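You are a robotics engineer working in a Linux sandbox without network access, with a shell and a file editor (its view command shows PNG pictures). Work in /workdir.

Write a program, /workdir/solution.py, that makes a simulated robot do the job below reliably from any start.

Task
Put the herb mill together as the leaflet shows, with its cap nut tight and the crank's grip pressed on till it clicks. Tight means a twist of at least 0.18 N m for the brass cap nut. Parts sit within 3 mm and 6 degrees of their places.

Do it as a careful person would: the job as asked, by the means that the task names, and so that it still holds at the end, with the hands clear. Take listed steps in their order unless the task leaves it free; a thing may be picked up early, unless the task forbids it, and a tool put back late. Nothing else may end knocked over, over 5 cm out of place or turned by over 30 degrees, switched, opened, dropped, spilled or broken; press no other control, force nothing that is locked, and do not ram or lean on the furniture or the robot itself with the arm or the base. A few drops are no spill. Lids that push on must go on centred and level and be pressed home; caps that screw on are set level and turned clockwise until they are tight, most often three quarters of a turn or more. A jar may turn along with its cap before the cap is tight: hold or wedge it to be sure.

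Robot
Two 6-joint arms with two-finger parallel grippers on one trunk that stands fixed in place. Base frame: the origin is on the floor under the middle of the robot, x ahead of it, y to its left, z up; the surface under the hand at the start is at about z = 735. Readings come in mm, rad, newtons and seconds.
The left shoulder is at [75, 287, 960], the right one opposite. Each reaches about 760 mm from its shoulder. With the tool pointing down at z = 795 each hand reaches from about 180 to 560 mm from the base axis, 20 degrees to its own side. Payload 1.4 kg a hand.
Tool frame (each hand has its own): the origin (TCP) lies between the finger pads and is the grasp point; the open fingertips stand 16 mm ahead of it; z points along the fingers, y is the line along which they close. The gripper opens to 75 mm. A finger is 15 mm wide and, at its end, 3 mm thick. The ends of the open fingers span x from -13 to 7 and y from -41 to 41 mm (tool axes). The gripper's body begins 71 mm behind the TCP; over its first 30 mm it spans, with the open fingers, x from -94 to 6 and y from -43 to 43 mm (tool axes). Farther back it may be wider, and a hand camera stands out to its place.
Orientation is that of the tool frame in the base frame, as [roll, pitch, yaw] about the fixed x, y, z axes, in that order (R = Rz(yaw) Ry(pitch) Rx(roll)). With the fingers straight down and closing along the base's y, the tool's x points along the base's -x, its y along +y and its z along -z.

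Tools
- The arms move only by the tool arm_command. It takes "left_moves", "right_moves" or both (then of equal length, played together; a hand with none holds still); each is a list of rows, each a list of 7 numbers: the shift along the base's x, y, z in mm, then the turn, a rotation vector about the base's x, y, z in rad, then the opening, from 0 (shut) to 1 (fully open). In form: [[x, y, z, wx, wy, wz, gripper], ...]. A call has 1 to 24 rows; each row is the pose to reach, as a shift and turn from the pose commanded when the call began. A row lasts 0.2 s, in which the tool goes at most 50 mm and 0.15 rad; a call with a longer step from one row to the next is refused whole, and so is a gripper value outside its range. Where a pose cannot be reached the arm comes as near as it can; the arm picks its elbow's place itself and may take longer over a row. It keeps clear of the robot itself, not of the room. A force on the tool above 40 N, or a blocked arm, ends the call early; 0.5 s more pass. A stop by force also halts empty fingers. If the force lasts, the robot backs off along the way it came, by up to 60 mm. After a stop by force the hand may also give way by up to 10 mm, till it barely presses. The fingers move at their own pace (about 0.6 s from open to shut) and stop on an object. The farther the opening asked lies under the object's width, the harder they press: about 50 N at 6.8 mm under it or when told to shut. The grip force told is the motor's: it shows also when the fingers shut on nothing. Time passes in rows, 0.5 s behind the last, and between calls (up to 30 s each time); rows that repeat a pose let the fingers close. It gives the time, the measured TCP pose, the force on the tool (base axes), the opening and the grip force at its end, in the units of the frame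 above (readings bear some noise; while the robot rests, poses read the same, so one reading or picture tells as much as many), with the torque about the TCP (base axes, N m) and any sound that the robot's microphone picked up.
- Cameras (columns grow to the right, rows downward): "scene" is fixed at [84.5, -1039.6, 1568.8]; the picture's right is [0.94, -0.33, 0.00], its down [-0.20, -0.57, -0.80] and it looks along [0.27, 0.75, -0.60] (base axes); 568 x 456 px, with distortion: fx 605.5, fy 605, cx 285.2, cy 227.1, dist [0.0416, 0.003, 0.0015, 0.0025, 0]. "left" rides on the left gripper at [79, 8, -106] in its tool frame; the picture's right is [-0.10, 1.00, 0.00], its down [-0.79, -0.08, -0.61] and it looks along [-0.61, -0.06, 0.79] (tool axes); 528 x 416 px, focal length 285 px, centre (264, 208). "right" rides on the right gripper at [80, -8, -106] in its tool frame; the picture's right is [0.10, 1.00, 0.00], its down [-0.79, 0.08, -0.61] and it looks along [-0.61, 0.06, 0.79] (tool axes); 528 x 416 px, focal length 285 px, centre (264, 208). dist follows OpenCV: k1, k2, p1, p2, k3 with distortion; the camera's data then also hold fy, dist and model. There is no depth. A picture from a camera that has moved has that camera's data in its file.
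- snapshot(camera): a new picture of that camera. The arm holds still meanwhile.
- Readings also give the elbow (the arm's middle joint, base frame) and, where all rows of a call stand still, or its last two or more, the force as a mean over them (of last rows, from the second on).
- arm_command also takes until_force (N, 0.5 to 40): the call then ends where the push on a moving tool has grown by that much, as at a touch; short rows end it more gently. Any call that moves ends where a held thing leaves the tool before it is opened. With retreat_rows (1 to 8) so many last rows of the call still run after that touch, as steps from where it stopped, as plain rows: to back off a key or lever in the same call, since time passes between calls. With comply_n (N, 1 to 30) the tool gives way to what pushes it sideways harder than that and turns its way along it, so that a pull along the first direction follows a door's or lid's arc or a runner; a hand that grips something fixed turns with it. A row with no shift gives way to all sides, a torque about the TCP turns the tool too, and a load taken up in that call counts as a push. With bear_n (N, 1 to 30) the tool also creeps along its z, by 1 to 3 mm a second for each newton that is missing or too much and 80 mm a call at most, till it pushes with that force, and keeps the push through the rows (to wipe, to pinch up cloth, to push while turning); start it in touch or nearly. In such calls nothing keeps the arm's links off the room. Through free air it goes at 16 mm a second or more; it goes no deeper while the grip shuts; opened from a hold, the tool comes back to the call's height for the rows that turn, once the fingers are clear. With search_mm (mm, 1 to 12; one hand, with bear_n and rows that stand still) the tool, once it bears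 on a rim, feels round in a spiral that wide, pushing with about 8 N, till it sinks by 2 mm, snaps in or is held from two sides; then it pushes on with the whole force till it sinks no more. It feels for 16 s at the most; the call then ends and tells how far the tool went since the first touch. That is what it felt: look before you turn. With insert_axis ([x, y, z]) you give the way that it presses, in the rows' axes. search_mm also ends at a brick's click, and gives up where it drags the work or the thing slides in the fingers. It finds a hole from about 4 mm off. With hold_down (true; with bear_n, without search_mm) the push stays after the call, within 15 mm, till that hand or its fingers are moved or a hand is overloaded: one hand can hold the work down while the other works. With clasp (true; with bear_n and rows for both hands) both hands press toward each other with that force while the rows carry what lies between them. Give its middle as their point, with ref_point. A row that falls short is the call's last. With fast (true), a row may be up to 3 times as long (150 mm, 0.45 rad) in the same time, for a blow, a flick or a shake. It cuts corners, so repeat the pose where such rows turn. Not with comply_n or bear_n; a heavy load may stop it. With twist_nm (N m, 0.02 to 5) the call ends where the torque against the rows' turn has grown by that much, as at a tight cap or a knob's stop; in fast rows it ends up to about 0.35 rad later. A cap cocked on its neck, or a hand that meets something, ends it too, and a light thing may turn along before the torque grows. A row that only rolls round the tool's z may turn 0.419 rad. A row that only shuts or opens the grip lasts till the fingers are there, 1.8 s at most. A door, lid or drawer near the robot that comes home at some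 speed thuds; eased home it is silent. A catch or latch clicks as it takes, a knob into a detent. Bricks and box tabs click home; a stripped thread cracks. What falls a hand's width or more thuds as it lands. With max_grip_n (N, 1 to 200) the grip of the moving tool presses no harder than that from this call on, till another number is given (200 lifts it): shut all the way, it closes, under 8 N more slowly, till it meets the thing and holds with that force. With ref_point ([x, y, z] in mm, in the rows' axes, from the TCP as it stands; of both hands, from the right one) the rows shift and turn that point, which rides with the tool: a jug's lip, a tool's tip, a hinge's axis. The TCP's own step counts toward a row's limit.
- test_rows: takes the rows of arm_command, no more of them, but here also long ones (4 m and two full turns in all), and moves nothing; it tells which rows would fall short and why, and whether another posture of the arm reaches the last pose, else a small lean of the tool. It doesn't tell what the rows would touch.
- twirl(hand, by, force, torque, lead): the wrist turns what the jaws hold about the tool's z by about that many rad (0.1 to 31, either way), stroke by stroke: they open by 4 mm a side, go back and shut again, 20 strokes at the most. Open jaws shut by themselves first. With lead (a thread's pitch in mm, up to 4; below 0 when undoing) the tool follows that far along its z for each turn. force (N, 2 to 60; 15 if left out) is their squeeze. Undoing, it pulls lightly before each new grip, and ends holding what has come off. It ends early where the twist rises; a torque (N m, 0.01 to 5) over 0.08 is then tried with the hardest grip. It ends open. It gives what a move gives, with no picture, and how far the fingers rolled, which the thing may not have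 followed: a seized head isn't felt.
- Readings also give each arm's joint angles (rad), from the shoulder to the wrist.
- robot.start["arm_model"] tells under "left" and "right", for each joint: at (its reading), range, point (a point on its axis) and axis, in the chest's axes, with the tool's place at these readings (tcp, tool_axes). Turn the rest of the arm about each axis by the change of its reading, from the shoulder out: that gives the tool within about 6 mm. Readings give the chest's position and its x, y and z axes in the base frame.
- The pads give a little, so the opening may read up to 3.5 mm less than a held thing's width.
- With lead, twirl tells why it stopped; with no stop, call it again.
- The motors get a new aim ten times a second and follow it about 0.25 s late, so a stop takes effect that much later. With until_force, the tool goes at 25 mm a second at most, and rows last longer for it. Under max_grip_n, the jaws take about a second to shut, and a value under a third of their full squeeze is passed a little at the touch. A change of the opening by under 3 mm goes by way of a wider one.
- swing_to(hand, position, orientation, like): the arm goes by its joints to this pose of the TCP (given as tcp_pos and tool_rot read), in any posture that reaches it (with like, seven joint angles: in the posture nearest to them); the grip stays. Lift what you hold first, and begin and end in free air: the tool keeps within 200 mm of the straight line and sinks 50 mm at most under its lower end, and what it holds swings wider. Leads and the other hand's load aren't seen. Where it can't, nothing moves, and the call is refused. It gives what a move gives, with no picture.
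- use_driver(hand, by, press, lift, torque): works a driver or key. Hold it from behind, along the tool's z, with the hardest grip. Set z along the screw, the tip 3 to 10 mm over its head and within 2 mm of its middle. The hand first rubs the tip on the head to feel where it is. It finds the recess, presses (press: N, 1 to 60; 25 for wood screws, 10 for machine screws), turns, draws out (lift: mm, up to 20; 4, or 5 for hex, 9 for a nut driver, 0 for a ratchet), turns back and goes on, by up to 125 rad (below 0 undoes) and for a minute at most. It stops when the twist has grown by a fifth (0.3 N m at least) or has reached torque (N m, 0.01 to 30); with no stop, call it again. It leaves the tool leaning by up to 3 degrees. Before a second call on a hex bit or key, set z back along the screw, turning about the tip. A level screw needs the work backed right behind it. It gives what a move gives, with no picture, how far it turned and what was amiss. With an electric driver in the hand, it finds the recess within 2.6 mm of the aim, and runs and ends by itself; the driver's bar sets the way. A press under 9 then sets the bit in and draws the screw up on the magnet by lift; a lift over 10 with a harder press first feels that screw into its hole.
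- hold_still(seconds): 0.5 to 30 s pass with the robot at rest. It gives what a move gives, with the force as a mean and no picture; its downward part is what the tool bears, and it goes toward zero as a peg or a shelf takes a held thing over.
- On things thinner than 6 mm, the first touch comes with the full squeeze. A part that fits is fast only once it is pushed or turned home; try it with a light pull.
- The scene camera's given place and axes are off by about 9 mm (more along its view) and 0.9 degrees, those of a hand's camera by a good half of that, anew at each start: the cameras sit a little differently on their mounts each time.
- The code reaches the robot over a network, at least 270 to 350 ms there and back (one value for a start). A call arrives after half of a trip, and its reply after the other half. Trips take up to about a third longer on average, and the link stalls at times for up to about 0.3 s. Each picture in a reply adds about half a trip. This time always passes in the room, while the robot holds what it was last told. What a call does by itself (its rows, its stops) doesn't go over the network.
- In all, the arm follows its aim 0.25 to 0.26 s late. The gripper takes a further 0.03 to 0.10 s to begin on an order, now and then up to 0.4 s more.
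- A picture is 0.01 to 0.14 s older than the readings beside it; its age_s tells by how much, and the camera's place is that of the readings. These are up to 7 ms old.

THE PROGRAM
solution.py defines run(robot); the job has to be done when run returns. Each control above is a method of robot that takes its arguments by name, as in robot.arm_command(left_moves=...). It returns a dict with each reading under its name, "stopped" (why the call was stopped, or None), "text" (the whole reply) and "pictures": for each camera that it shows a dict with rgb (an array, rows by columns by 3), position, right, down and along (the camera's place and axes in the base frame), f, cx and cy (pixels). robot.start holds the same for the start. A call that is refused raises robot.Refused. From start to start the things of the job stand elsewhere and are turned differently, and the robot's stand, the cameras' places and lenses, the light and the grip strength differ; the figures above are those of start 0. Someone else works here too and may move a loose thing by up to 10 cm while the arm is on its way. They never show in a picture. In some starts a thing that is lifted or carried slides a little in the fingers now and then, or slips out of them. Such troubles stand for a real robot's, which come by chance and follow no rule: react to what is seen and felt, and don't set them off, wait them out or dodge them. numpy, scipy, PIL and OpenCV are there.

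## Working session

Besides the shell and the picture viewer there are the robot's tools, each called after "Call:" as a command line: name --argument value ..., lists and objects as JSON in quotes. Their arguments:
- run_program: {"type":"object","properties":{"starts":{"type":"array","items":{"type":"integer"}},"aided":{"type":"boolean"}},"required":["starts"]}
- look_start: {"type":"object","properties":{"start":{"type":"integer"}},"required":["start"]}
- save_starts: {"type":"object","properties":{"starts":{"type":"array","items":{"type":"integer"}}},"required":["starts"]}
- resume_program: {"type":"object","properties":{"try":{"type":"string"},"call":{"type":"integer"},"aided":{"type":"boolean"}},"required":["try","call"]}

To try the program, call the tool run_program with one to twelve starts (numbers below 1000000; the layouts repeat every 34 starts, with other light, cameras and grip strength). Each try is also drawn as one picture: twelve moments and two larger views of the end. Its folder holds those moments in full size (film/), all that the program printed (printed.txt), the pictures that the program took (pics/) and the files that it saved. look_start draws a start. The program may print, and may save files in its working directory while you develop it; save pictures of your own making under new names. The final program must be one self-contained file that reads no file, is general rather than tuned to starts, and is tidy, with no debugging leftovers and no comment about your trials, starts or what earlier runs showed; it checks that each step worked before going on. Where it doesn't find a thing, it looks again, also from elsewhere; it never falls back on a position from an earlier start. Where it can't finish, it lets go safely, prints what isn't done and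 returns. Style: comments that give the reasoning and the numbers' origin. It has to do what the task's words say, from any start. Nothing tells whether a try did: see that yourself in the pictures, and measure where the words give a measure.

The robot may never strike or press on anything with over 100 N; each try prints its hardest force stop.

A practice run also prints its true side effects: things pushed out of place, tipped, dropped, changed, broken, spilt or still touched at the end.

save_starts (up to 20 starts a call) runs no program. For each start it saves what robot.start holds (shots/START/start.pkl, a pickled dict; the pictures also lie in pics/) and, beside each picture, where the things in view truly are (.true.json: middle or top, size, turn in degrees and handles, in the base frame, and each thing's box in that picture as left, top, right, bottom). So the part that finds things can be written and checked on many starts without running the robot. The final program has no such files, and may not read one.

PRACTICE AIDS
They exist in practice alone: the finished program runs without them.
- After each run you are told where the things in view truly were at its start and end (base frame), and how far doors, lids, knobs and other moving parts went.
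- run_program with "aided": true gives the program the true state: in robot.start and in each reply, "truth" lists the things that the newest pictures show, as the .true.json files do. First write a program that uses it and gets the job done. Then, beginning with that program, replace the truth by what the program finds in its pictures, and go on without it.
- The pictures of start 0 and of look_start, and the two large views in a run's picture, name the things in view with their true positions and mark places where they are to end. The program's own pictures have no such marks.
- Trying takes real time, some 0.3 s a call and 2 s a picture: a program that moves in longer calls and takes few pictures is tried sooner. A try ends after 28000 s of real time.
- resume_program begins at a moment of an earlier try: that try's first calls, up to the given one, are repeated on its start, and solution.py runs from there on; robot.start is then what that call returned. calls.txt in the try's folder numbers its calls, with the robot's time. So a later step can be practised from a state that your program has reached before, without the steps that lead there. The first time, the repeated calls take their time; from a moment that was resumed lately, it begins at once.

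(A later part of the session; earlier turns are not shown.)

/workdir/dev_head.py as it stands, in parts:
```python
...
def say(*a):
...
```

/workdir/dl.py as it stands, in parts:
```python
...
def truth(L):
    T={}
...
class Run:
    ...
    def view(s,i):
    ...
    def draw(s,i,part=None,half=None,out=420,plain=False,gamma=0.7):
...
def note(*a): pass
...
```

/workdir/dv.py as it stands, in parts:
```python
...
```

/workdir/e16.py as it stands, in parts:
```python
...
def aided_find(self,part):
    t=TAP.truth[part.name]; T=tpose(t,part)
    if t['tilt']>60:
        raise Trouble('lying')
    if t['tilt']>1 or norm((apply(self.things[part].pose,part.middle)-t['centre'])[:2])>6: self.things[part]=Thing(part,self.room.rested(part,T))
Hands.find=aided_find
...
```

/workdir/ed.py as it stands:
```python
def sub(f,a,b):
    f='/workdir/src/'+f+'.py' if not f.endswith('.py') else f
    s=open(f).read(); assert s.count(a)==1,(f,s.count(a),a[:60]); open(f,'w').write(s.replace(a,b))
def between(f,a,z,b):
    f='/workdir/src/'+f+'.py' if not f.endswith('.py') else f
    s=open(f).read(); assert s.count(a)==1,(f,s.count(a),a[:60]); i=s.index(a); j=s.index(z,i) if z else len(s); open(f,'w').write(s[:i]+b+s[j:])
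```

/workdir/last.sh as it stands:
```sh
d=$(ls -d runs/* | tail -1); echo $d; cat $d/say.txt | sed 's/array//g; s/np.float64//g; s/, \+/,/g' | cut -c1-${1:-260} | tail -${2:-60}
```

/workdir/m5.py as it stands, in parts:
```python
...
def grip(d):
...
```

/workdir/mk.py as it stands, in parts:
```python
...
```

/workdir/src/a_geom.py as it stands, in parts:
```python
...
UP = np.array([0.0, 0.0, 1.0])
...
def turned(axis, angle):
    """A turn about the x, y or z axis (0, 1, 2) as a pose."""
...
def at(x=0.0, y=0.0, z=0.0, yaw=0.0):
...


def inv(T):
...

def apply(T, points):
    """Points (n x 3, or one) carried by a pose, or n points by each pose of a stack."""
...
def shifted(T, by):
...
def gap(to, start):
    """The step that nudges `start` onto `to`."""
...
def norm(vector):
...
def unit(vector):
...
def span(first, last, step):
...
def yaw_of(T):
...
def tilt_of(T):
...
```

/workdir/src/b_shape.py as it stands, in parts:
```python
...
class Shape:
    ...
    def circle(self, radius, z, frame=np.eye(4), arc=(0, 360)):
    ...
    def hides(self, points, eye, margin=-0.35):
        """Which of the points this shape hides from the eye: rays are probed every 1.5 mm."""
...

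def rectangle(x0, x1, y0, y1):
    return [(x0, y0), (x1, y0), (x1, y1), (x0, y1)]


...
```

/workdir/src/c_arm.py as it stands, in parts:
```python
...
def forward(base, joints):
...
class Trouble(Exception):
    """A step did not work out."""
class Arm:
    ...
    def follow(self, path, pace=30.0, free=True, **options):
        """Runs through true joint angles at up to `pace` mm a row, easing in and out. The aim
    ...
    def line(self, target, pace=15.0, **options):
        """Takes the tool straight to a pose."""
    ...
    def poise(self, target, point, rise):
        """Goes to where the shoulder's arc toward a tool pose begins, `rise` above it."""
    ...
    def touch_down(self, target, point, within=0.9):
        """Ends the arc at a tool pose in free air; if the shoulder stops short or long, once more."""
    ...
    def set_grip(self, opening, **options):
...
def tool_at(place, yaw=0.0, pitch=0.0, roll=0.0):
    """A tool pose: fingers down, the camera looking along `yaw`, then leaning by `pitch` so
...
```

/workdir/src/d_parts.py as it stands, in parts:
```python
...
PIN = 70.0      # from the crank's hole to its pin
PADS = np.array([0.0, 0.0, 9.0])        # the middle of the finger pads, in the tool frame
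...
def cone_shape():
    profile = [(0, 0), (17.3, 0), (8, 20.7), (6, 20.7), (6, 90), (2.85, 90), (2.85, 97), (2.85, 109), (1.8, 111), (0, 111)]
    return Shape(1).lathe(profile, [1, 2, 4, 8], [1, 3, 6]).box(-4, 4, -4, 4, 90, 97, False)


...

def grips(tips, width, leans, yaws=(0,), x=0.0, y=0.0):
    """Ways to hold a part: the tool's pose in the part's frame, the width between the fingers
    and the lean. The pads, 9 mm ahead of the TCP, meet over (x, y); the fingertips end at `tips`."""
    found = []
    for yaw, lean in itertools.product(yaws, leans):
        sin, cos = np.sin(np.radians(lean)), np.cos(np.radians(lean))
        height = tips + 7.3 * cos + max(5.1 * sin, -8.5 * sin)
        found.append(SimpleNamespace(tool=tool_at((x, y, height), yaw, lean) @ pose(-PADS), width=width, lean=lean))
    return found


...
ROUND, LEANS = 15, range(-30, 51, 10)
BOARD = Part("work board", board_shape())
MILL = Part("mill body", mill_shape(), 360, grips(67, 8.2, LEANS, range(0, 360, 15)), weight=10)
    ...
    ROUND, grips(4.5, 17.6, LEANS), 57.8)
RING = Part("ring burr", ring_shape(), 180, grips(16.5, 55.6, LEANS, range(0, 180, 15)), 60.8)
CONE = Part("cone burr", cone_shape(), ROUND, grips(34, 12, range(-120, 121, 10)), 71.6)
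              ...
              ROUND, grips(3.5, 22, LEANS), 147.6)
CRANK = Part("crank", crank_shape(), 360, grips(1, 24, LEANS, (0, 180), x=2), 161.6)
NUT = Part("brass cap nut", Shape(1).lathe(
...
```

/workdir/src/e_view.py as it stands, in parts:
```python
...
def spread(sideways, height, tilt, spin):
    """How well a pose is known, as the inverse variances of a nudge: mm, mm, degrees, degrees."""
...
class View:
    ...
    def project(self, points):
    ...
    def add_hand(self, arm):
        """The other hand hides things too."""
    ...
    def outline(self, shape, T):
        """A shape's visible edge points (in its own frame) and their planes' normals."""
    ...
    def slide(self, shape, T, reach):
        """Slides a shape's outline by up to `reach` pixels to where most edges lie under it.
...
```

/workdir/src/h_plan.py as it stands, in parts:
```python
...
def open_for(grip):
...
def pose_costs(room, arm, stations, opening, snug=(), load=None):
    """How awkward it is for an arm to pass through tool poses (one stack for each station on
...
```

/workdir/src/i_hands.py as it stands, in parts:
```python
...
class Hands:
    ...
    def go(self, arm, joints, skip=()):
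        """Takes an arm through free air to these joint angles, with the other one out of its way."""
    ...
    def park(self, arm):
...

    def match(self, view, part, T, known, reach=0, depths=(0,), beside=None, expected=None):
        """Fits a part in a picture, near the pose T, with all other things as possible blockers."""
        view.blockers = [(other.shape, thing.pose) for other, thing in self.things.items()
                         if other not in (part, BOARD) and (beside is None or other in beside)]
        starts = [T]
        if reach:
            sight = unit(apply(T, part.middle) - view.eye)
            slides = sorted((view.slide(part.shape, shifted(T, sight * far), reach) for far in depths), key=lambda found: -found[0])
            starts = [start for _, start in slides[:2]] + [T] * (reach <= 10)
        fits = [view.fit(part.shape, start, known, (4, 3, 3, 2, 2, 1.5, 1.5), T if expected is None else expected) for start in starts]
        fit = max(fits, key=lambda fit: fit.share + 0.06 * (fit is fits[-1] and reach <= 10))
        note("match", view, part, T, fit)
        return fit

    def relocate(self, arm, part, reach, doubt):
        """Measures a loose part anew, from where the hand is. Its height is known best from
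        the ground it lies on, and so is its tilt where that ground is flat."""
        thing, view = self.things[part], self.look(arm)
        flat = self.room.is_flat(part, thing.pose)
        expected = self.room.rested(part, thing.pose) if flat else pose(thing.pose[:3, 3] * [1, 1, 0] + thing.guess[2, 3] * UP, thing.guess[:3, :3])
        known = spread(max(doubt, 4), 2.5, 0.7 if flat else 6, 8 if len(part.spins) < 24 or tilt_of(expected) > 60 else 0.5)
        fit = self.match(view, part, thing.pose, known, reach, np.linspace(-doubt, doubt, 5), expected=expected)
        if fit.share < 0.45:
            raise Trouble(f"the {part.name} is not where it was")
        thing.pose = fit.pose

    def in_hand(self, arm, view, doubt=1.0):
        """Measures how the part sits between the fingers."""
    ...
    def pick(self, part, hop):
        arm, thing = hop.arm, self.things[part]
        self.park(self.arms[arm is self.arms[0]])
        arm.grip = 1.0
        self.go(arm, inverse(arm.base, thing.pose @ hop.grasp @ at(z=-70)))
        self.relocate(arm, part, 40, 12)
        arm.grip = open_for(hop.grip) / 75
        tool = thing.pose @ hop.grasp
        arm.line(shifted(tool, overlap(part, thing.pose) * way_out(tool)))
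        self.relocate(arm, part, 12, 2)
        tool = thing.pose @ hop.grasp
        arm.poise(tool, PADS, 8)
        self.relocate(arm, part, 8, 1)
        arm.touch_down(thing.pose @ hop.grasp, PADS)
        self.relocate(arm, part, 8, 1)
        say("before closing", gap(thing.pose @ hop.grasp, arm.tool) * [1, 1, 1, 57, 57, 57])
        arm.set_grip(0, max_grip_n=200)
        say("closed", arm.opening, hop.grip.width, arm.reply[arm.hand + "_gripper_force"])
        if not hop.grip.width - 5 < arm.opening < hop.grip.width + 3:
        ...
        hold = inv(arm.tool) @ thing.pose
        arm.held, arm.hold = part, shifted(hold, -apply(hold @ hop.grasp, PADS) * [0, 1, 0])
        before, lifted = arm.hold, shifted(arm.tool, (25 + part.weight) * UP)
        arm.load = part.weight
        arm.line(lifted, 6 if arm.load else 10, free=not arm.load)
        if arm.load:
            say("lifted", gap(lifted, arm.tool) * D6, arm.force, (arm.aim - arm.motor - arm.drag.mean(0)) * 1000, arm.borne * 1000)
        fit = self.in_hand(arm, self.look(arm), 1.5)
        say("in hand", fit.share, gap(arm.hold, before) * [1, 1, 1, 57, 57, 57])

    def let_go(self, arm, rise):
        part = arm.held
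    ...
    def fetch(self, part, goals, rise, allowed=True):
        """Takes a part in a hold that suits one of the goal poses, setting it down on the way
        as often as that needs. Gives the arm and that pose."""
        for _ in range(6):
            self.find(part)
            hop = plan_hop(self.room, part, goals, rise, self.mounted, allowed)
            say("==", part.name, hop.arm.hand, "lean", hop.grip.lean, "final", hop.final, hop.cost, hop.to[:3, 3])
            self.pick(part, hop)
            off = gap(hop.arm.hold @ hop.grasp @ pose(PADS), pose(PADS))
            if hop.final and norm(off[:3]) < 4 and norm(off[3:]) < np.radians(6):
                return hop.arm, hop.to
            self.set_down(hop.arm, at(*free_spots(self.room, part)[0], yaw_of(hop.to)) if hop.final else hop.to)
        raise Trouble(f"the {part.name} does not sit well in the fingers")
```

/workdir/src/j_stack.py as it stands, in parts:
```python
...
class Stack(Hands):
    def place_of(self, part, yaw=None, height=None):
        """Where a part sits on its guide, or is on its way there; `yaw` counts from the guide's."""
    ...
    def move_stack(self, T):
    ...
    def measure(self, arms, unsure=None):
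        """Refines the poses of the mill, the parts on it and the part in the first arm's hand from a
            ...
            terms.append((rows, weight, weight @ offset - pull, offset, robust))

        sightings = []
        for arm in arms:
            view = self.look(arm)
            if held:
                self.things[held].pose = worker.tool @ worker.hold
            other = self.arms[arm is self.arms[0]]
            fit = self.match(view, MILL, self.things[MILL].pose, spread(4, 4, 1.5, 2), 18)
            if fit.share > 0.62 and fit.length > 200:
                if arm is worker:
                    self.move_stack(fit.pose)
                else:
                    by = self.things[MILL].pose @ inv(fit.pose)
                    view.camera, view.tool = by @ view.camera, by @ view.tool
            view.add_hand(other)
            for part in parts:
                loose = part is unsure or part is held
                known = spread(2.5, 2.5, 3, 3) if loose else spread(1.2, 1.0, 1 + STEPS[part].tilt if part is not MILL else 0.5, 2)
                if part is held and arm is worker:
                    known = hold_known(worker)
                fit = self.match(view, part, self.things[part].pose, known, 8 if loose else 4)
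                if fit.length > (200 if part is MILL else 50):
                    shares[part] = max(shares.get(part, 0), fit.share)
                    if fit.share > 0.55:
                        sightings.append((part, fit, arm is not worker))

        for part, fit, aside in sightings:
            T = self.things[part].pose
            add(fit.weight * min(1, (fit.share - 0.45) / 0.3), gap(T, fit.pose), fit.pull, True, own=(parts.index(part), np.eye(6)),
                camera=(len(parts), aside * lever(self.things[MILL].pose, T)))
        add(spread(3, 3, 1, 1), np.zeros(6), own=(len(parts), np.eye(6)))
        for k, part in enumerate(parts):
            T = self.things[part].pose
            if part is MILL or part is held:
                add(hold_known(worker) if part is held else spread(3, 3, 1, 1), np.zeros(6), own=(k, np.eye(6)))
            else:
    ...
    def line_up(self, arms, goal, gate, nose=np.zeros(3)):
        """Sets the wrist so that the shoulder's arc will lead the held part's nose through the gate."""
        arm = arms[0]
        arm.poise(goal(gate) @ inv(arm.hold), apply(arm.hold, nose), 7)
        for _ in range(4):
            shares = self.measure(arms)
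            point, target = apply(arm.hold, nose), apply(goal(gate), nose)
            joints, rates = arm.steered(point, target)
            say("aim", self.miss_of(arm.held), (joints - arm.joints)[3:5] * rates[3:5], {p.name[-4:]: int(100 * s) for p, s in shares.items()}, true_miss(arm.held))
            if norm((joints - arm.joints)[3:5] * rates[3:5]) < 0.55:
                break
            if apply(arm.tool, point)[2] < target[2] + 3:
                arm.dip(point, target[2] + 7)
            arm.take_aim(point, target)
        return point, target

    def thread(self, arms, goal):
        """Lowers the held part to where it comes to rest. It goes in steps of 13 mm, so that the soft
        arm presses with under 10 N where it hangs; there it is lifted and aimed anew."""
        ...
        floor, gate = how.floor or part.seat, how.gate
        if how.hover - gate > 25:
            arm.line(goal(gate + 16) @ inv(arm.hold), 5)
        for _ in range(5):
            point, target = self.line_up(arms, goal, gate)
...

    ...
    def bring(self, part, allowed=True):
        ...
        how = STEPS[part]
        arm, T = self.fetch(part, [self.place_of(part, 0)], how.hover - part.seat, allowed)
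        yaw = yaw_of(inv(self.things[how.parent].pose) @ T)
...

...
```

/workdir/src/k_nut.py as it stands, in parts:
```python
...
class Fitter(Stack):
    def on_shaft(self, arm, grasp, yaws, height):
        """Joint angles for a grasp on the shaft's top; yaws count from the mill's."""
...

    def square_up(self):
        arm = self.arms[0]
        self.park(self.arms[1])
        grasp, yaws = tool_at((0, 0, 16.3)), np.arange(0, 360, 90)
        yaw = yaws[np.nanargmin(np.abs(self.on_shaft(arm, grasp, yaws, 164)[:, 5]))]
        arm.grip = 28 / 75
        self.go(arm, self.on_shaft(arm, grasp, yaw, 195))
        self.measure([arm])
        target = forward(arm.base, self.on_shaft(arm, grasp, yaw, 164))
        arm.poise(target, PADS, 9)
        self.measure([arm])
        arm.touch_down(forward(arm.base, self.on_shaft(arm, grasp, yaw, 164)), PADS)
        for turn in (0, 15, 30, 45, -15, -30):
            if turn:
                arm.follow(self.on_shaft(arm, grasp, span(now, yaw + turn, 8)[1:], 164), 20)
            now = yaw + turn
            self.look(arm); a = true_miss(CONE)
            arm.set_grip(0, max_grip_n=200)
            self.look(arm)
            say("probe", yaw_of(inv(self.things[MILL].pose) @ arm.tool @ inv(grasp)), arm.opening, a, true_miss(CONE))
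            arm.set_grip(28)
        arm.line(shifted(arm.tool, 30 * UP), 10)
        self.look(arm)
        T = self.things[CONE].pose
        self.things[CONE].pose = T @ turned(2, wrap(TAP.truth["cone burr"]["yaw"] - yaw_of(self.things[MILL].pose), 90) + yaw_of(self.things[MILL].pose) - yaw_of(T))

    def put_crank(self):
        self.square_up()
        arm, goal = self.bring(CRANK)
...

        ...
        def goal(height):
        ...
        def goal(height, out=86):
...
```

View /workdir/v/a.png

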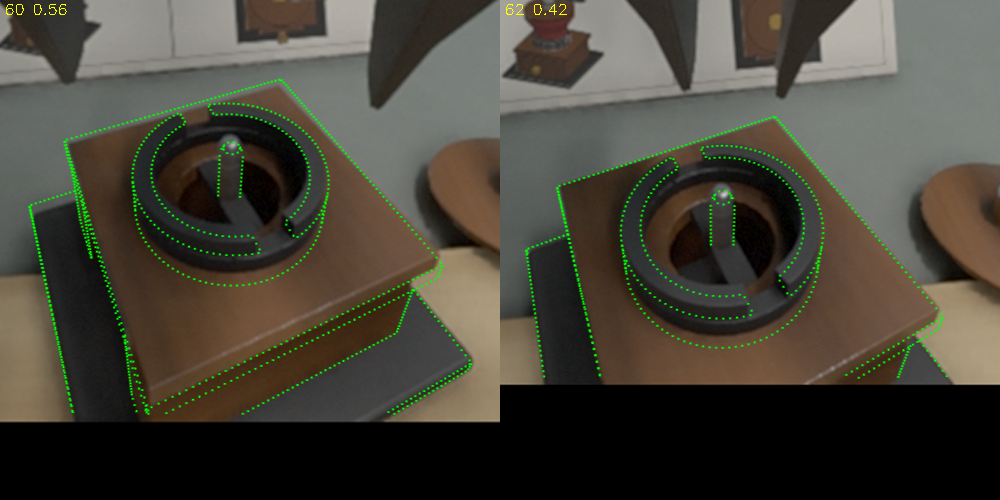

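```bash
cd /workdir && export OPENBLAS_NUM_THREADS=1 && grep -n "crank\|closed\|before" runs/036_start5/say.txt | tail -9 | cut -c1-150; python3 - <<'E'
from dl import *
R=Run('runs/036_start5')
N=[n for n in R.N if n['part']=='crank']
for n in N[:8]: print(n['i'],round(n['share'],2),int(n['length']),n['pose'][:3,3],yaw_of(n['pose']),tilt_of(n['pose']),n['T'][:3,3],tilt_of(n['T']))
print(truth(R.L[:480])['crank'], truth(R.L)['mill work board'])
R0=Run('runs/036_start0'); print(truth(R0.L)['mill body'])
R2=Run('runs/036_start21'); print(truth(R2.L)['crank'])
mos([R.draw(n['i'],'crank',None,out=400) for n in N[:6]],'v/a.png',3)
E
```

```text
88:[476] == crank right lean -10 final True 5.97 [363.8  89.4 909.8]
89:[494] before closing [-5.2 -0.4 -6.5  1.7 -2.3  1.6]
90:[495] closed 0.00 24 43.90
91:[495] TROUBLE the fingers missed the crank
98:[535] == crank right lean -10 final True 5.95 [363.5  89.3 909.6]
99:[557] before closing [-5.5 -0.8 -7.7  1.4 -1.8  0.7]
100:[558] closed 0.00 24 43.90
101:[558] TROUBLE the fingers missed the crank
108:[600] TROUBLE no hand can take the crank from where it lies to where it belongs
479 0.87 552 [ 313.1 -291.1  748.6] -46.91420567155471 8.091640981997639 [ 313.9 -285.1  756. ] 0.0
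481 0.84 667 [ 313.1 -291.6  747.5] -46.98349148154337 9.234140075778276 [ 313.1 -291.1  748.6] 8.091640981997639
483 0.82 750 [ 313.4 -292.1  746. ] -47.24032591185637 10.272069480067838 [ 313.1 -291.6  747.5] 9.234140075778276
494 0.84 600 [ 313.9 -292.1  745.2] -46.820237649664904 7.916723420920355 [ 313.4 -292.1  746. ] 10.272069480067838
538 0.84 568 [ 310.5 -293.4  748.5] -43.5484785405099 8.195940349069259 [ 310.3 -287.8  756. ] 0.0
540 0.84 669 [ 310.6 -293.9  747.6] -43.68557419015434 9.420484927773856 [ 310.5 -293.4  748.5] 8.195940349069259
542 0.79 645 [ 311.3 -294.8  745.2] -43.650541280315 9.85552584241521 [ 310.6 -293.9  747.6] 9.420484927773856
557 0.89 607 [ 311.8 -294.9  743.8] -43.22224230182393 8.955725993855646 [ 311.3 -294.8  745.2] 9.85552584241521
{'name': 'crank', 'centre': [337.0, -309.0, 762.0], 'size': [90.0, 24.0, 26.0], 'yaw': -46.0, 'tilt': 8, 'foot_top_z': [744.0, 781.0]} {'name': 'mill work board', 'centre': [411.0, -34.0, 745.0], 'size': [800.0, 300.0, 20.0], 'yaw': -90.0, 'tilt': 0, 'foot_top_z': [735.0, 755.0]}
{'name': 'mill body', 'centre': [507.0, -101.0, 785.0], 'size': [140.0, 140.0, 84.0], 'yaw': -160.0, 'tilt': 3, 'foot_top_z': [738.0, 831.0]}
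{'name': 'crank', 'centre': [306.0, -362.0, 757.0], 'size': [90.0, 24.0, 26.0], 'yaw': -11.0, 'tilt': 0, 'foot_top_z': [744.0, 770.0]}
```

View /workdir/v/a.png

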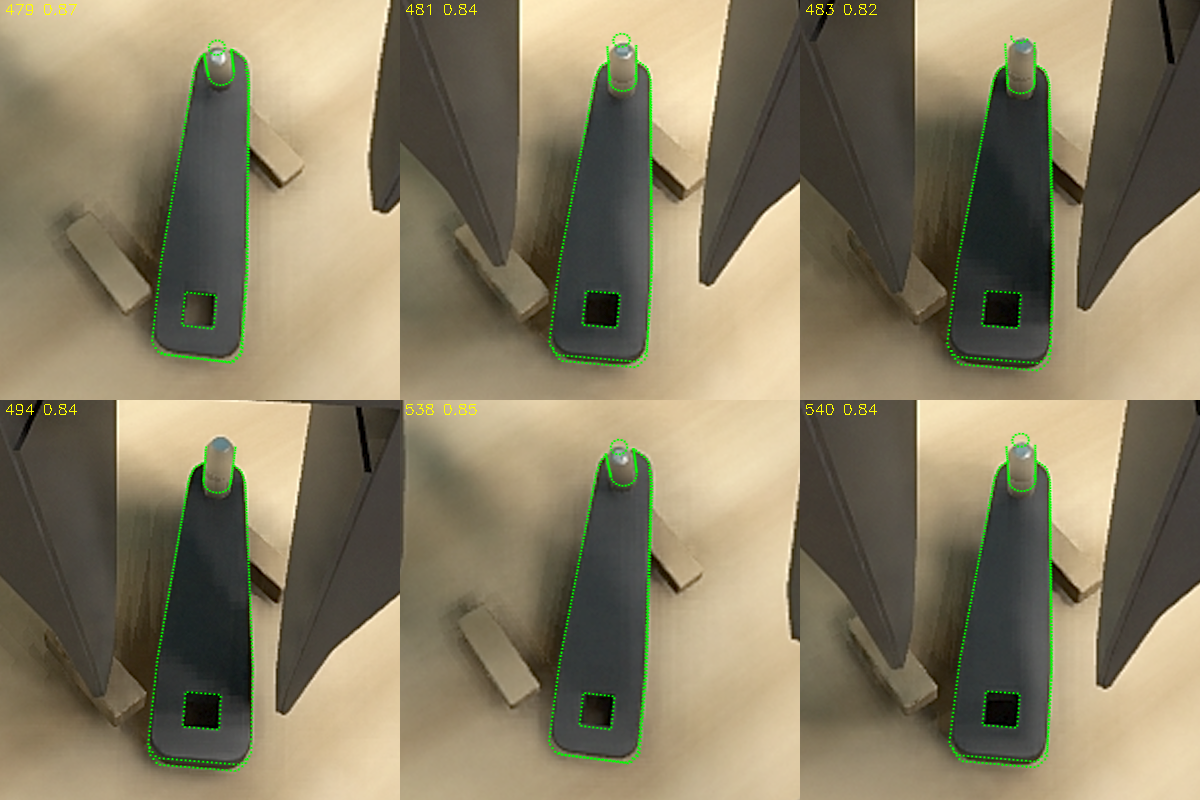

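```bash
cd /workdir && export OPENBLAS_NUM_THREADS=1 && f(){ cat runs/$1/say.txt | sed 's/array//g; s/np.float64//g; s/, \+/,/g' | cut -c1-${3:-200} | tail -$2; }; f 036_start21 200 | sed -n '/== cone/,/seated? cone/p;/== hopper lid/,/seated? hop/p'; f 036_start5 200 | sed -n '/== cone/,/seated? cone/p;/== hopper lid/,/seated? hop/p'; python3 - <<'E'
from dl import *
R=Run('runs/036_start21')
I=[i for i in range(200,300) if R.L[i][0]=='snapshot']; print(I)
E
```

```text
[197] == cone burr left lean 0 final True 0.00 [404.  157.1 815.2]
[211] before closing [ 0.7 -0.6 -0.1  0.2 -0.  -0.3]
[212] closed 11.10 12 60.00
[214] in hand 0.6772289 [-0.1 -0.5 -0.6 -0.  -0.3  0. ]
[223] aim [-1.6  1.2 22.   0.9  0.2  0. ] [-1.3  0. ] {'body': 82,'reen': 76,'burr': 77} ('TRUE',([-3.7,1.5,20.7]),-15.0,1)
[230] aim [-2.6  2.4 22.5  1.2  0.7  0. ] [ 0.1 -0.4] {'body': 82,'reen': 85,'burr': 78} ('TRUE',([-4.6,1.9,20.7]),-15.0,1)
[234] pressed [-3.3  2.4 21.8  0.7  0.8 -0. ] [ 0.4 -0.9  8. ] ('TRUE',([-4.3,2.8,19.7]),-15.0,0)
[238] aim [-2.8  2.9 20.8  0.7  1.3  0. ] [ 1.  -0.7] {'body': 82,'reen': 68,'burr': 76} ('TRUE',([-4.3,2.8,18.7]),-15.0,0)
[245] aim [-3.3  2.2 20.7  0.8  1.2  0. ] [1.1 0.2] {'body': 82,'reen': 74,'burr': 78} ('TRUE',([-4.3,2.8,18.7]),-15.0,0)
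[250] aim [-2.9  2.  22.1  1.6  0.5 -0. ] [0.2 0.2] {'body': 83,'reen': 63,'burr': 67} ('TRUE',([-3.7,1.5,18.7]),-15.0,0)
[254] pressed [ 0.3  0.3  3.6 -0.1 -1.2  0. ] [ 1.9 -1.5  7.3] ('TRUE',([-0.6,1.3,0.7]),-15.0,2)
[258] aim [ 0.2  0.7  8.5  0.1  0.9 -0. ] [-1.7 -0.7] {'body': 84,'burr': 77} ('TRUE',([1.3,0.6,6.7]),-15.0,2)
[269] aim [-0.1  0.7  8.3 -0.   1.  -0. ] [-1.4 -0.6] {'body': 84,'burr': 73} ('TRUE',([1.3,0.6,6.7]),-14.0,2)
[280] aim [-0.1  0.7  8.4  0.   1.   0. ] [-1.4 -0.6] {'body': 85,'burr': 75} ('TRUE',([1.3,0.6,5.7]),-14.0,2)
[291] aim [-0.7 -0.2  6.7 -1.   1.7  0. ] [-0.8  0.5] {'body': 83,'burr': 71} ('TRUE',([1.3,0.6,4.7]),-13.0,2)
[298] pressed [-0.6 -0.1  1.7 -0.4  0.8  0. ] [-0.2 -2.7  7.1] ('TRUE',([0. ,0. ,0.7]),-14.0,1)
[303] seated? cone burr [ 0.1 -0.5  2.2 -0.4  0.3  0. ] 0.81696457 ('TRUE',([ 0.9,-0.4,-0.3]),-12.0,0)
[347] == hopper lid right lean 40 final True 4.00 [402.7 154.4 866.9]
[356] before closing [-0.4  0.1 -0.7 -0.4 -0.1 -0.1]
[357] closed 25.00 25.30 60.10
[359] in hand 0.80165714 [-0.   0.2 -0.3 -0.1  0.   0.1]
[368] aim [ 0.1  1.3 50.  -0.5 -1.3  0. ] [-0.5  0.1] {'burr': 93,'pper': 73,' lid': 80,'body': 91} ('TRUE',([-4.4,10.4,45.8]),163.0,2)
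[374] pressed [ 6.4 -3.  13.5  5.3  0.3  0. ] [1.  2.5 4.3] ('TRUE',([-5.7,4.5,13.8]),164.0,5)
[378] aim [-0.1 -0.3 18.3  0.6 -0.9 -0. ] [-1.1 -0.2] {'body': 93,'burr': 90,'pper': 88,' lid': 86} ('TRUE',([-0.4,-0.9,17.8]),164.0,2)
[386] aim [ 0.5  0.4 18.4  1.  -1.2  0. ] [ 0.1 -0.3] {'body': 90,'burr': 92,'pper': 89,' lid': 85} ('TRUE',([-1.7,-1.5,18.8]),164.0,1)
[392] pressed [ 0.5  0.6  0.9  0.6 -0.3 -0. ] [1.3 1.8 3.6] ('TRUE',([-3. ,-2. ,0.8]),164.0,2)
[397] seated? hopper lid [-0.2  0.2 -0.1  0.2 -0.1 -0. ] 0.8459379 ('TRUE',([ 0.6,-1.3,-0.2]),164.0,0)
[228] == cone burr left lean 0 final True 0.00 [361.   87.4 819.8]
[240] before closing [ 0.5  0.2 -0.9 -0.1  1.1  0.1]
[241] closed 11.40 12 56.30
[243] in hand 0.6485918 [ 0.6 -0.3 -0.5 -0.2  0.9  0.2]
[253] aim [-2.8 -0.9 21.5  0.6 -0.1 -0. ] [-1.4  2.1] {'body': 89,'reen': 56,'burr': 90} ('TRUE',([-4.1,0.7,20.7]),-32.0,2)
[258] aim [-2.9  0.9 20.6  1.8 -1.  -0. ] [-0.2  0.7] {'body': 90,'reen': 62,'burr': 80} ('TRUE',([-3.7,1.6,16.7]),-29.0,2)
[262] aim [-2.5  1.4 20.3  1.2 -1.1  0. ] [-0.  0.] {'body': 90,'reen': 62,'burr': 82} ('TRUE',([-3.2,2.5,16.7]),-29.0,2)
[266] pressed [ 0.2 -0.5  2.   1.1  0.1  0. ] [ 2.6 -3.4  3.1] ('TRUE',([-0.4,-0.9,0.7]),-28.0,1)
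[271] seated? cone burr [-0.2 -0.1  1.5  0.3  0.   0. ] 0.92220294 ('TRUE',([-0.9,0.4,-0.3]),-28.0,0)
[313] == hopper lid right lean 20 final True 2.38 [361.7  86.1 868.8]
[328] before closing [ 0.3 -0.7  0.9 -0.   0.3  0. ]
[329] closed 24.30 25.30 56.40
[331] in hand 0.8839024 [-0.1  0.2  0.3 -0.  -0.1 -0. ]
[340] aim [-0.7  0.3 40.6 -0.5 -0.4  0. ] [-0.9  0.4] {'body': 95,'burr': 78,'pper': 82,' lid': 91} ('TRUE',([ 0.9,-0.4,42.8]),-162.0,1)
[348] aim [-0.   0.7 41.2 -0.8 -0.7  0. ] [-0.2  0.6] {'burr': 80,'pper': 84,' lid': 91,'body': 79} ('TRUE',([ 0.9,-0.4,43.8]),-162.0,1)
[360] aim [-0.4 -1.  39.4 -1.2 -1.3  0. ] [-0.6 -0.9] {'body': 96,'burr': 75,'pper': 83,' lid': 90} ('TRUE',([ 0.8,1.8,40.8]),-162.0,2)
[369] aim [-0.8  0.5 42.  -0.4 -2.3  0. ] [-1.1  0.5] {'burr': 83,'pper': 86,' lid': 90,'body': 75} ('TRUE',([ 1.3,0.5,43.8]),-162.0,2)
[384] pressed [ 0.2 -0.6  0.5  0.3 -1.8  0. ] [2.  2.2 4.5] ('TRUE',([-1.8,0.8,0.8]),-163.0,0)
[389] seated? hopper lid [ 0.1 -0.5 -0.4  0.2 -0.7 -0. ] 0.9060666 ('TRUE',([-0.9,0.4,-0.2]),-163.0,0)
[202, 204, 206, 211, 214, 219, 220, 222, 223, 229, 230, 233, 234, 237, 238, 244, 245, 249, 250, 253, 254, 257, 258, 268, 269, 279, 280, 290, 291, 297, 298]
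```

```bash
cd /workdir && export OPENBLAS_NUM_THREADS=1 && python3 - <<'E'
from dl import *
R=Run('runs/036_start21')
print([(i,R.L[i][1]) for i in range(360,370) if R.L[i][0]=='snapshot'])
mos([R.draw(367,None,208),R.draw(368,'lid',110),R.draw(302,'cone',None),R.draw(303,'cone',None),R.draw(302,'cone',None,plain=True),R.draw(303,'cone',None,plain=True)],'v/a.png',3)
E
```

```text
[(363, {'camera': 'right'}), (364, {'camera': 'left'}), (367, {'camera': 'right'}), (368, {'camera': 'left'})]
```

View /workdir/v/a.png

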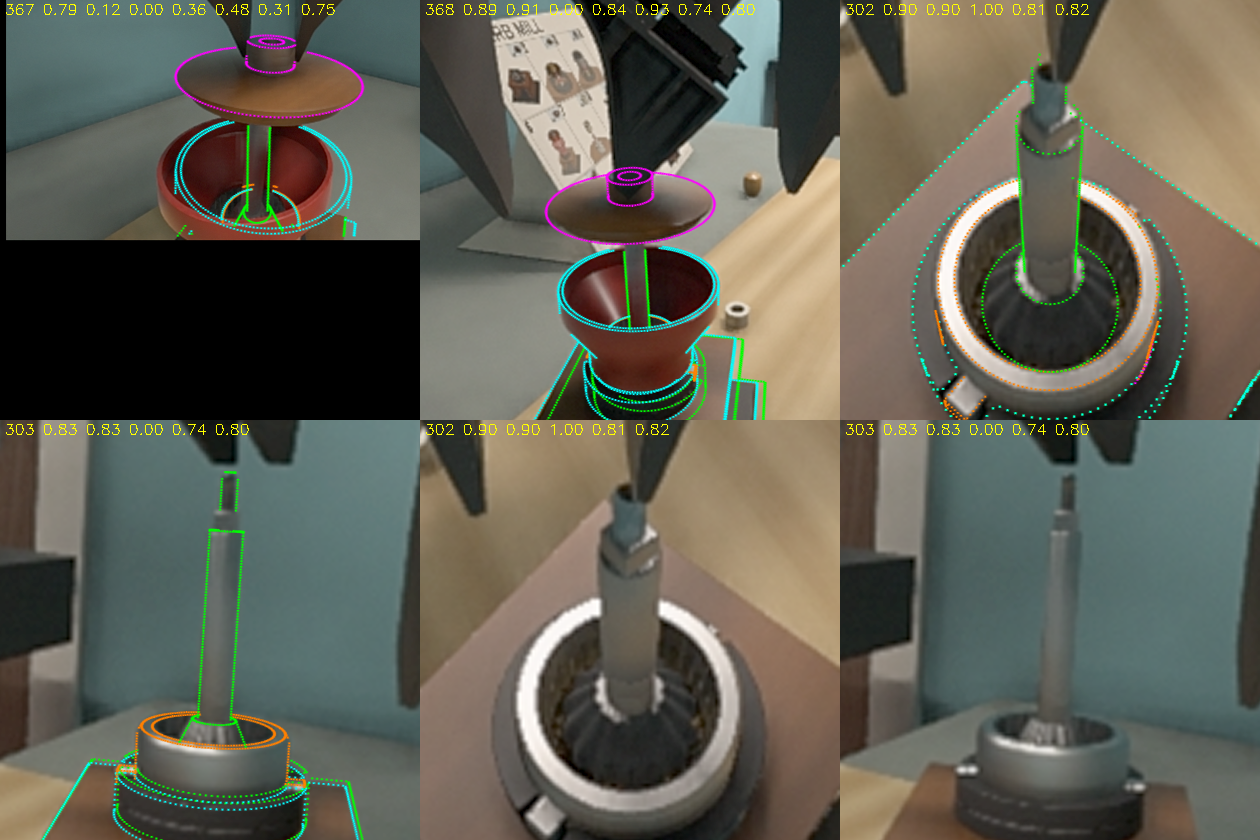

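```bash
cd /workdir && export OPENBLAS_NUM_THREADS=1 && cat > z1.py <<'E'
from dl import *
ims=[]
for d,i in [('runs/036_start21',303),('runs/036_start5',271),('runs/034_start21',290)]:
    R=Run(d); v=R.view(i); n=[n for n in v.notes if n['part']=='mill body'][-1]; M=n['pose']; v.camera=n['camera']
    ring=[n for n in v.notes if n['part']=='ring burr'][0]['pose']; cone=[n for n in v.notes if n['part']=='cone burr'][0]['pose']
    print((inv(M)@ring)[:3,3],(inv(M)@cone)[:3,3],norm(v.eye-M[:3,3]))
    for zc in (92,171):
        side=unit(np.cross(UP,v.eye-M[:3,3])); out=420; half=24; k=out/2/half
        c=v.project(apply(M,[0,0,zc])); A=np.array([[-k,0,out/2+k*(c[0]-0.5)],[0,-k,out/2+k*(c[1]-0.5)]])
        im=cv2.warpAffine(np.ascontiguousarray(v.rgb[:,:,::-1]),A,(out,out),flags=cv2.INTER_CUBIC); im=(255*(im/255.)**0.6).astype(np.uint8)
        for z in range(zc-20,zc+21,2):
            p=[tuple((out/2-k*(v.project(apply(M,[0,0,z])+side*s)-c)).astype(int).tolist()) for s in (9,12 if z%10 else 15)]
            cv2.line(im,*p,(0,255,255),1); 
            if z%10<2: cv2.putText(im,str(z),p[1],0,0.4,(0,255,255))
        for sh,z in ((CONE.shape,71.6),(RING.shape,60.8)):
            v.blockers=[]
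            for p in v.project(apply(M@at(z=z),v.outline(sh,M@at(z=z))[0])): cv2.circle(im,tuple((out/2-k*(p-c)).astype(int).tolist()),1,(0,255,0),-1)
        ims.append(im)
mos(ims[1::2]+ims[::2],'v/a.png',3)
E
python3 z1.py
```

```text
[-0.   0.2 60.4] [ 0.2 -0.9 73.4] 396.22047707790193
[-0.4  0.5 60.5] [-0.3 -0.5 72.6] 350.6148107939261
[-0.3  0.7 60.3] [-0.2 -0.4 73.2] 349.506640954431
```

View /workdir/v/a.png

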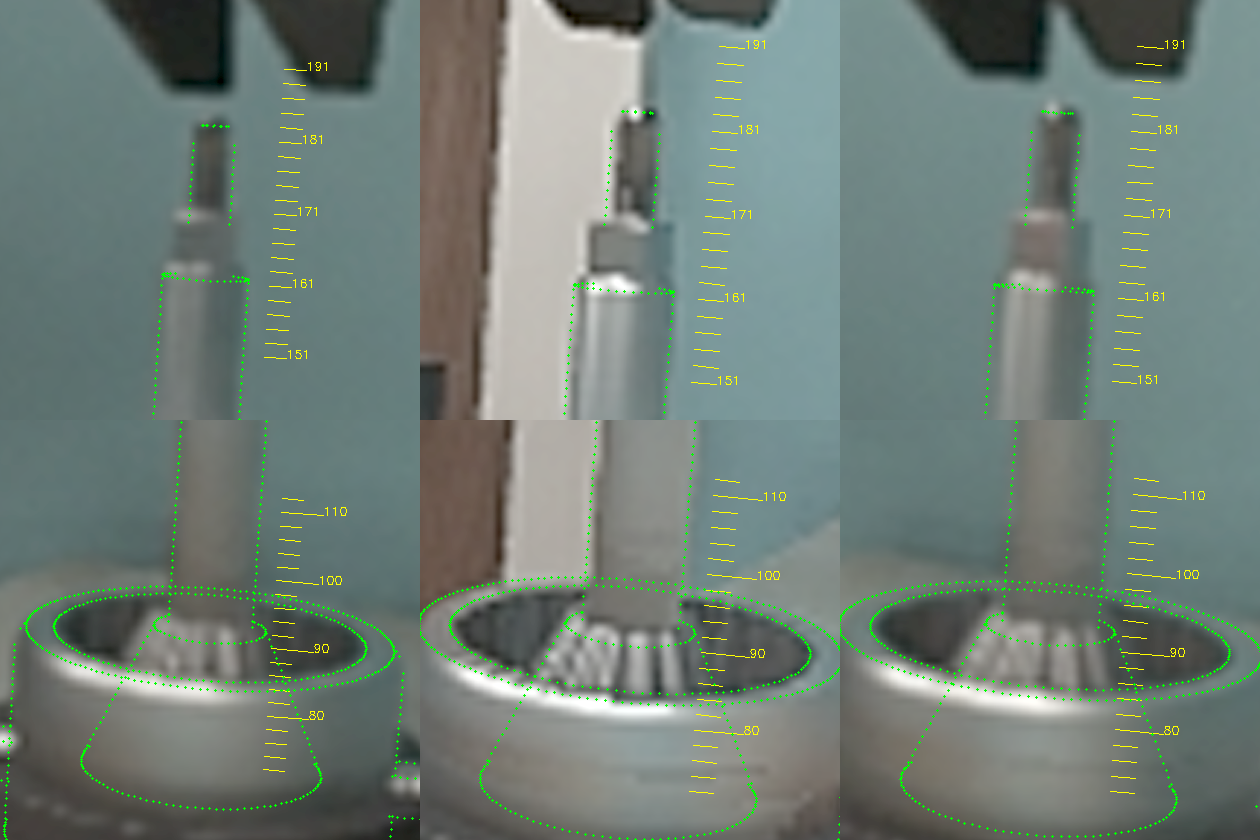

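```bash
cd /workdir && export OPENBLAS_NUM_THREADS=1 && cat > z2.py <<'E'
from ed import *
sub('d_parts','''    profile = [(0, 0), (17.3, 0), (8, 20.7), (6, 20.7), (6, 90), (2.85, 90), (2.85, 97), (2.85, 109), (1.8, 111), (0, 111)]''',
'''    profile = [(0, 0), (17.6, 0), (8, 22.2), (6, 22.2), (6, 90), (2.7, 90), (2.7, 97), (2.7, 109.5), (1.8, 111), (0, 111)]''')
sub('b_shape','''def rectangle(x0''','''class Group:
    """Shapes in poses, which show as one."""
    spacing = 1.5

    def __init__(self, members):
        self.members = members

    def contour(self, eye):
        found = []
        for shape, T in self.members:
            points, normals = shape.contour(apply(inv(T), eye))
            rows = np.c_[apply(T, points), normals @ T[:3, :3].T][::round(2 / shape.spacing)]
            for other, place in self.members:
                if other is not shape:
                    rows = rows[~other.hides(apply(inv(place), rows[:, :3]), apply(inv(place), eye))]
            found.append(rows)
        return np.hsplit(np.vstack(found), 2)


def rectangle(x0''')
sub('d_parts','''def grips(tips, width, leans, yaws=(0,), x=0.0, y=0.0):''','''def grips(tips, width, leans, yaws=(0,), x=0.0, y=0.0, seats=True):''')
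sub('d_parts','''the fingertips end at `tips`."""''','''the fingertips end at `tips`.
    seats: the part can be put into the mill in this hold."""''')
sub('d_parts','width=width, lean=lean))','width=width, lean=lean, seats=seats))')
sub('d_parts','''360, grips(1, 24, LEANS, (0, 180), x=2), 161.6)''','''360,
             grips(1, 24, LEANS, (0, 180), x=2) + grips(10, 8, LEANS, range(0, 360, 30), x=PIN, seats=False), 161.6)''')
between('i_hands','    def match(','    def relocate(','''    def match(self, view, part, T, known, reach=0, depths=(0,), beside=None, expected=None):
        """Fits a part in a picture, near the pose T, with all other things as possible blockers."""
        view.blockers = [(other.shape, thing.pose) for other, thing in self.things.items()
                         if other not in (part, BOARD) and (beside is None or other in beside)]
        fit = view.seek(part.shape, T, known, reach, depths, expected)
        note("match", view, part, T, fit)
        return fit

''')
sub('e_view','''        return fit

''','''        return fit

    def seek(self, shape, T, known, reach, depths=(0,), expected=None):
        """Slides a shape to its likeliest place, at several distances, and fits it there. After a
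        short reach, a fit that stays near T is preferred."""
        points = apply(T, self.outline(shape, T)[0])
        large = len(points) and np.ptp(self.project(points), axis=0).max() > 200
        sight = unit(points.mean(0) - self.eye) if len(points) else UP
        slides = sorted((self.slide(shape, shifted(T, sight * far), reach) for far in depths), key=lambda found: -found[0])
        starts = [(start, 0) for _, start in slides[:2]] + [(T, 0.06)] * (reach <= 10)
        reaches = (9, 7, 5, 4) * bool(large and reach > 10) + (4, 3, 3, 2, 2, 1.5, 1.5)
        fits = [(self.fit(shape, start, known, reaches, T if expected is None else expected), bonus) for start, bonus in starts]
        return max(fits, key=lambda found: found[0].share + found[1])[0]

''')
between('j_stack','            fit = self.match(view, MILL, self.things[MILL].pose, spread(4, 4, 1.5, 2), 18)','            for part in parts:\n                loose','''            view.add_hand(other)
            view.blockers = [(thing.part.shape, thing.pose) for thing in self.things.values() if thing.part not in (*self.mounted, BOARD)]
            mill = self.things[MILL].pose
            stack = Group([(part.shape, inv(mill) @ self.things[part].pose) for part in self.mounted if part is not unsure])
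            fit = view.seek(stack, mill, spread(6, 6, 1.2, 2), 30, (-8, 0, 8))
            if fit.share > 0.55 and fit.length > 150:
                if arm is worker:
                    self.move_stack(fit.pose)
                else:
                    by = mill @ inv(fit.pose)
                    view.camera, view.tool = by @ view.camera, by @ view.tool
            else:
                say("stack not seen", arm.hand, fit.share, fit.length)
''')
sub('j_stack','''        if how.hover - gate > 25:
            arm.line(goal(gate + 16) @ inv(arm.hold), 5)
''','''        if how.hover - gate > 25 or part is CONE:       # the cone has the ring to pass first
            arm.line(goal(gate + (5 if part is CONE else 16)) @ inv(arm.hold), 5, free=part is not CONE)
''')
sub('j_stack','''        arm.poise(goal(gate) @ inv(arm.hold), apply(arm.hold, nose), 7)''','''        arm.poise(goal(gate) @ inv(arm.hold), apply(arm.hold, nose), 5.5 if arm.held is CONE else 7)''')
sub('j_stack','''        arm, T = self.fetch(part, [self.place_of(part, 0)], how.hover - part.seat, allowed)''','''        allowed = allowed & np.array([grip.seats for grip in part.grips])
        arm, T = self.fetch(part, [self.place_of(part, 0)], how.hover - part.seat, allowed)''')
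sub('i_hands','''        self.relocate(arm, part, 40, 12)
        arm.grip = open_for(hop.grip) / 75
''','''        self.relocate(arm, part, 40, 12)
        tool = thing.pose @ hop.grasp
        if np.isinf(pose_costs(self.room, arm, [[tool]], open_for(hop.grip) - 2, (part,)))[0]:
            return False
        arm.grip = open_for(hop.grip) / 75
''')
sub('i_hands','''        say("in hand", fit.share, gap(arm.hold, before) * [1, 1, 1, 57, 57, 57])
''','''        say("in hand", fit.share, gap(arm.hold, before) * [1, 1, 1, 57, 57, 57])
        return True
''')
sub('i_hands','''            self.pick(part, hop)
''','''            if not self.pick(part, hop):
                continue
''')
between('k_nut','    def square_up(self):','    def put_crank(self):','''    def square_up(self):
        """Turns the shaft so that its square is in line with the mill. Fingers that shut on the
        square turn it parallel to themselves unless it stands over 28 degrees askew; then
        they stay 9.5 mm apart instead of 7, and it is within 22 degrees of a line 40 degrees on."""
        arm = self.arms[0]
        self.park(self.arms[1])
        grasp, yaws, height = tool_at((0, 0, 16.3)), np.arange(0, 360, 90), CRANK.seat + 3
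        yaw = yaws[np.nanargmin(np.abs(self.on_shaft(arm, grasp, yaws + 20, height)[:, 5]))]
        arm.grip = 28 / 75
        self.go(arm, self.on_shaft(arm, grasp, yaw, 190))
        for turn in (0, 40, 0, 0, 40, 0):
            self.measure([arm])
            arm.poise(forward(arm.base, self.on_shaft(arm, grasp, yaw + turn, height)), PADS, 8)
            self.measure([arm])
            arm.touch_down(forward(arm.base, self.on_shaft(arm, grasp, yaw + turn, height)), PADS)
            arm.set_grip(0, max_grip_n=200)
            say("square", turn, arm.opening)
            parallel = 5.5 < arm.opening < 8.2
            if parallel and turn:
                arm.follow(self.on_shaft(arm, grasp, span(yaw + turn, yaw, 8)[1:], height + 0.5), 20, free=False)
            arm.set_grip(28)
            if parallel and not turn:
                cone, off = self.things[CONE], yaw_of(inv(self.things[CONE].pose) @ arm.tool @ inv(grasp))
                cone.pose = cone.pose @ turned(2, off - yaw)
                return arm.line(shifted(arm.tool, 30 * UP), 10)
        raise Trouble("the shaft's square can't be turned into line")

''')
sub('e16.py','''    if t['tilt']>1 or norm(''','''    if (t['tilt']>1 and tilt_of(self.things[part].pose)<0.1) or norm(''')
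E
python3 z2.py && python3 mk.py e16.py 'runs/036_start5' crank
```

```text
runs/036_start5 call 431
```

Call:
resume_program --try "runs/036_start5" --call 431 --aided true

```text
start 5: the program ran to its end; ended at 1610 s after 234 calls; force stops 0; side effects: none; picture: runs/037_start5/film.png
truly, at the start (base frame, mm): mill body middle [545.0, -46.0, 785.0], turned 7.0 degrees; brass screen middle [376.0, 97.0, 751.0], turned 8.0 degrees; ring burr middle [321.0, 245.0, 759.0], turned 132.0 degrees; cone burr middle [482.0, 322.0, 799.0], turned -16.0 degrees; red hopper middle [582.0, 214.0, 766.0], turned 115.0 degrees; hopper lid middle [486.0, -204.0, 756.0], turned -90.0 degrees; white spacer middle [310.0, 33.0, 751.0], turned 113.0 degrees; crank middle [337.0, -309.0, 762.0], turned -46.0 degrees; catch box middle [281.0, -91.0, 763.0], turned -71.0 degrees; brass cap nut middle [586.0, -321.0, 745.0], turned 149.0 degrees; crank grip middle [464.0, -374.0, 762.0], turned 105.0 degrees; mill work board middle [411.0, -34.0, 745.0], turned -90.0 degrees
truly, at the end (base frame, mm): mill body middle [359.0, 89.0, 786.0], turned -156.0 degrees; brass screen middle [359.0, 89.0, 809.0], turned -9.0 degrees; ring burr middle [359.0, 90.0, 820.0], turned -158.0 degrees; cone burr middle [479.0, -13.0, 754.0], turned -63.0 degrees; red hopper middle [321.0, 242.0, 786.0], turned 29.0 degrees; white spacer middle [350.0, 95.0, 827.0], turned 59.0 degrees; crank middle [337.0, -309.0, 762.0], turned -46.0 degrees; catch box middle [281.0, -91.0, 763.0], turned -71.0 degrees; brass cap nut middle [586.0, -321.0, 745.0], turned 149.0 degrees; crank grip middle [464.0, -374.0, 762.0], turned 105.0 degrees; mill work board middle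 [411.0, -34.0, 745.0], turned -90.0 degrees; mill leaflet middle [784.0, 99.0, 868.0], turned -98.0 degrees
~~~~~~~~~~~~~~~~~~~~~~~~~~~~~~~~^^
  File "solution.py", line 1547, in put_crank
    self.square_up()
    ~~~~~~~~~~~~~~^^
  File "solution.py", line 1544, in square_up
    raise Trouble("the shaft's square can't be turned into line")
<run_path>.Trouble: the shaft's square can't be turned into line
```

```bash
cd /workdir && sh last.sh 230 90 | grep -v "before cl\|closed"
```

```text
runs/037_start5
[4] stack not seen left 0.43661094 2333.83
[6] stack not seen left 0.47512788 1688.28
[20] square 0 0.00
[22] stack not seen left 0.50904137 1795.54
[32] square 40 0.00
[45] square 0 0.10
[52] square 0 0.00
[58] stack not seen left 0.5474871 1840.37
[64] square 40 0.00
[66] stack not seen left 0.5470606 1964.22
[83] square 0 0.00
[84] TROUBLE the shaft's square can't be turned into line
[86] stack not seen left 0.5081691 1587.78
[92] square 0 0.10
[105] square 40 0.00
[111] stack not seen left 0.53182745 1826.77
[121] square 0 0.10
[125] stack not seen left 0.5315622 1730.37
[142] square 0 0.20
[159] square 40 0.00
[165] stack not seen left 0.53635067 1768.91
[171] square 0 0.20
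[172] TROUBLE the shaft's square can't be turned into line
[174] stack not seen left 0.5318685 1746.60
[176] stack not seen left 0.52907056 1771.20
[183] square 0 0.20
[189] stack not seen left 0.54008216 1902.40
[197] square 40 0.00
[199] stack not seen left 0.53718436 1987.35
[203] stack not seen left 0.51855016 1741.98
[207] square 0 0.10
[215] square 0 0.00
[225] square 40 0.00
[233] square 0 0.10
[234] TROUBLE the shaft's square can't be turned into line
```

```bash
cd /workdir && python3 mk.py e16.py
```

```text
(no output)
```

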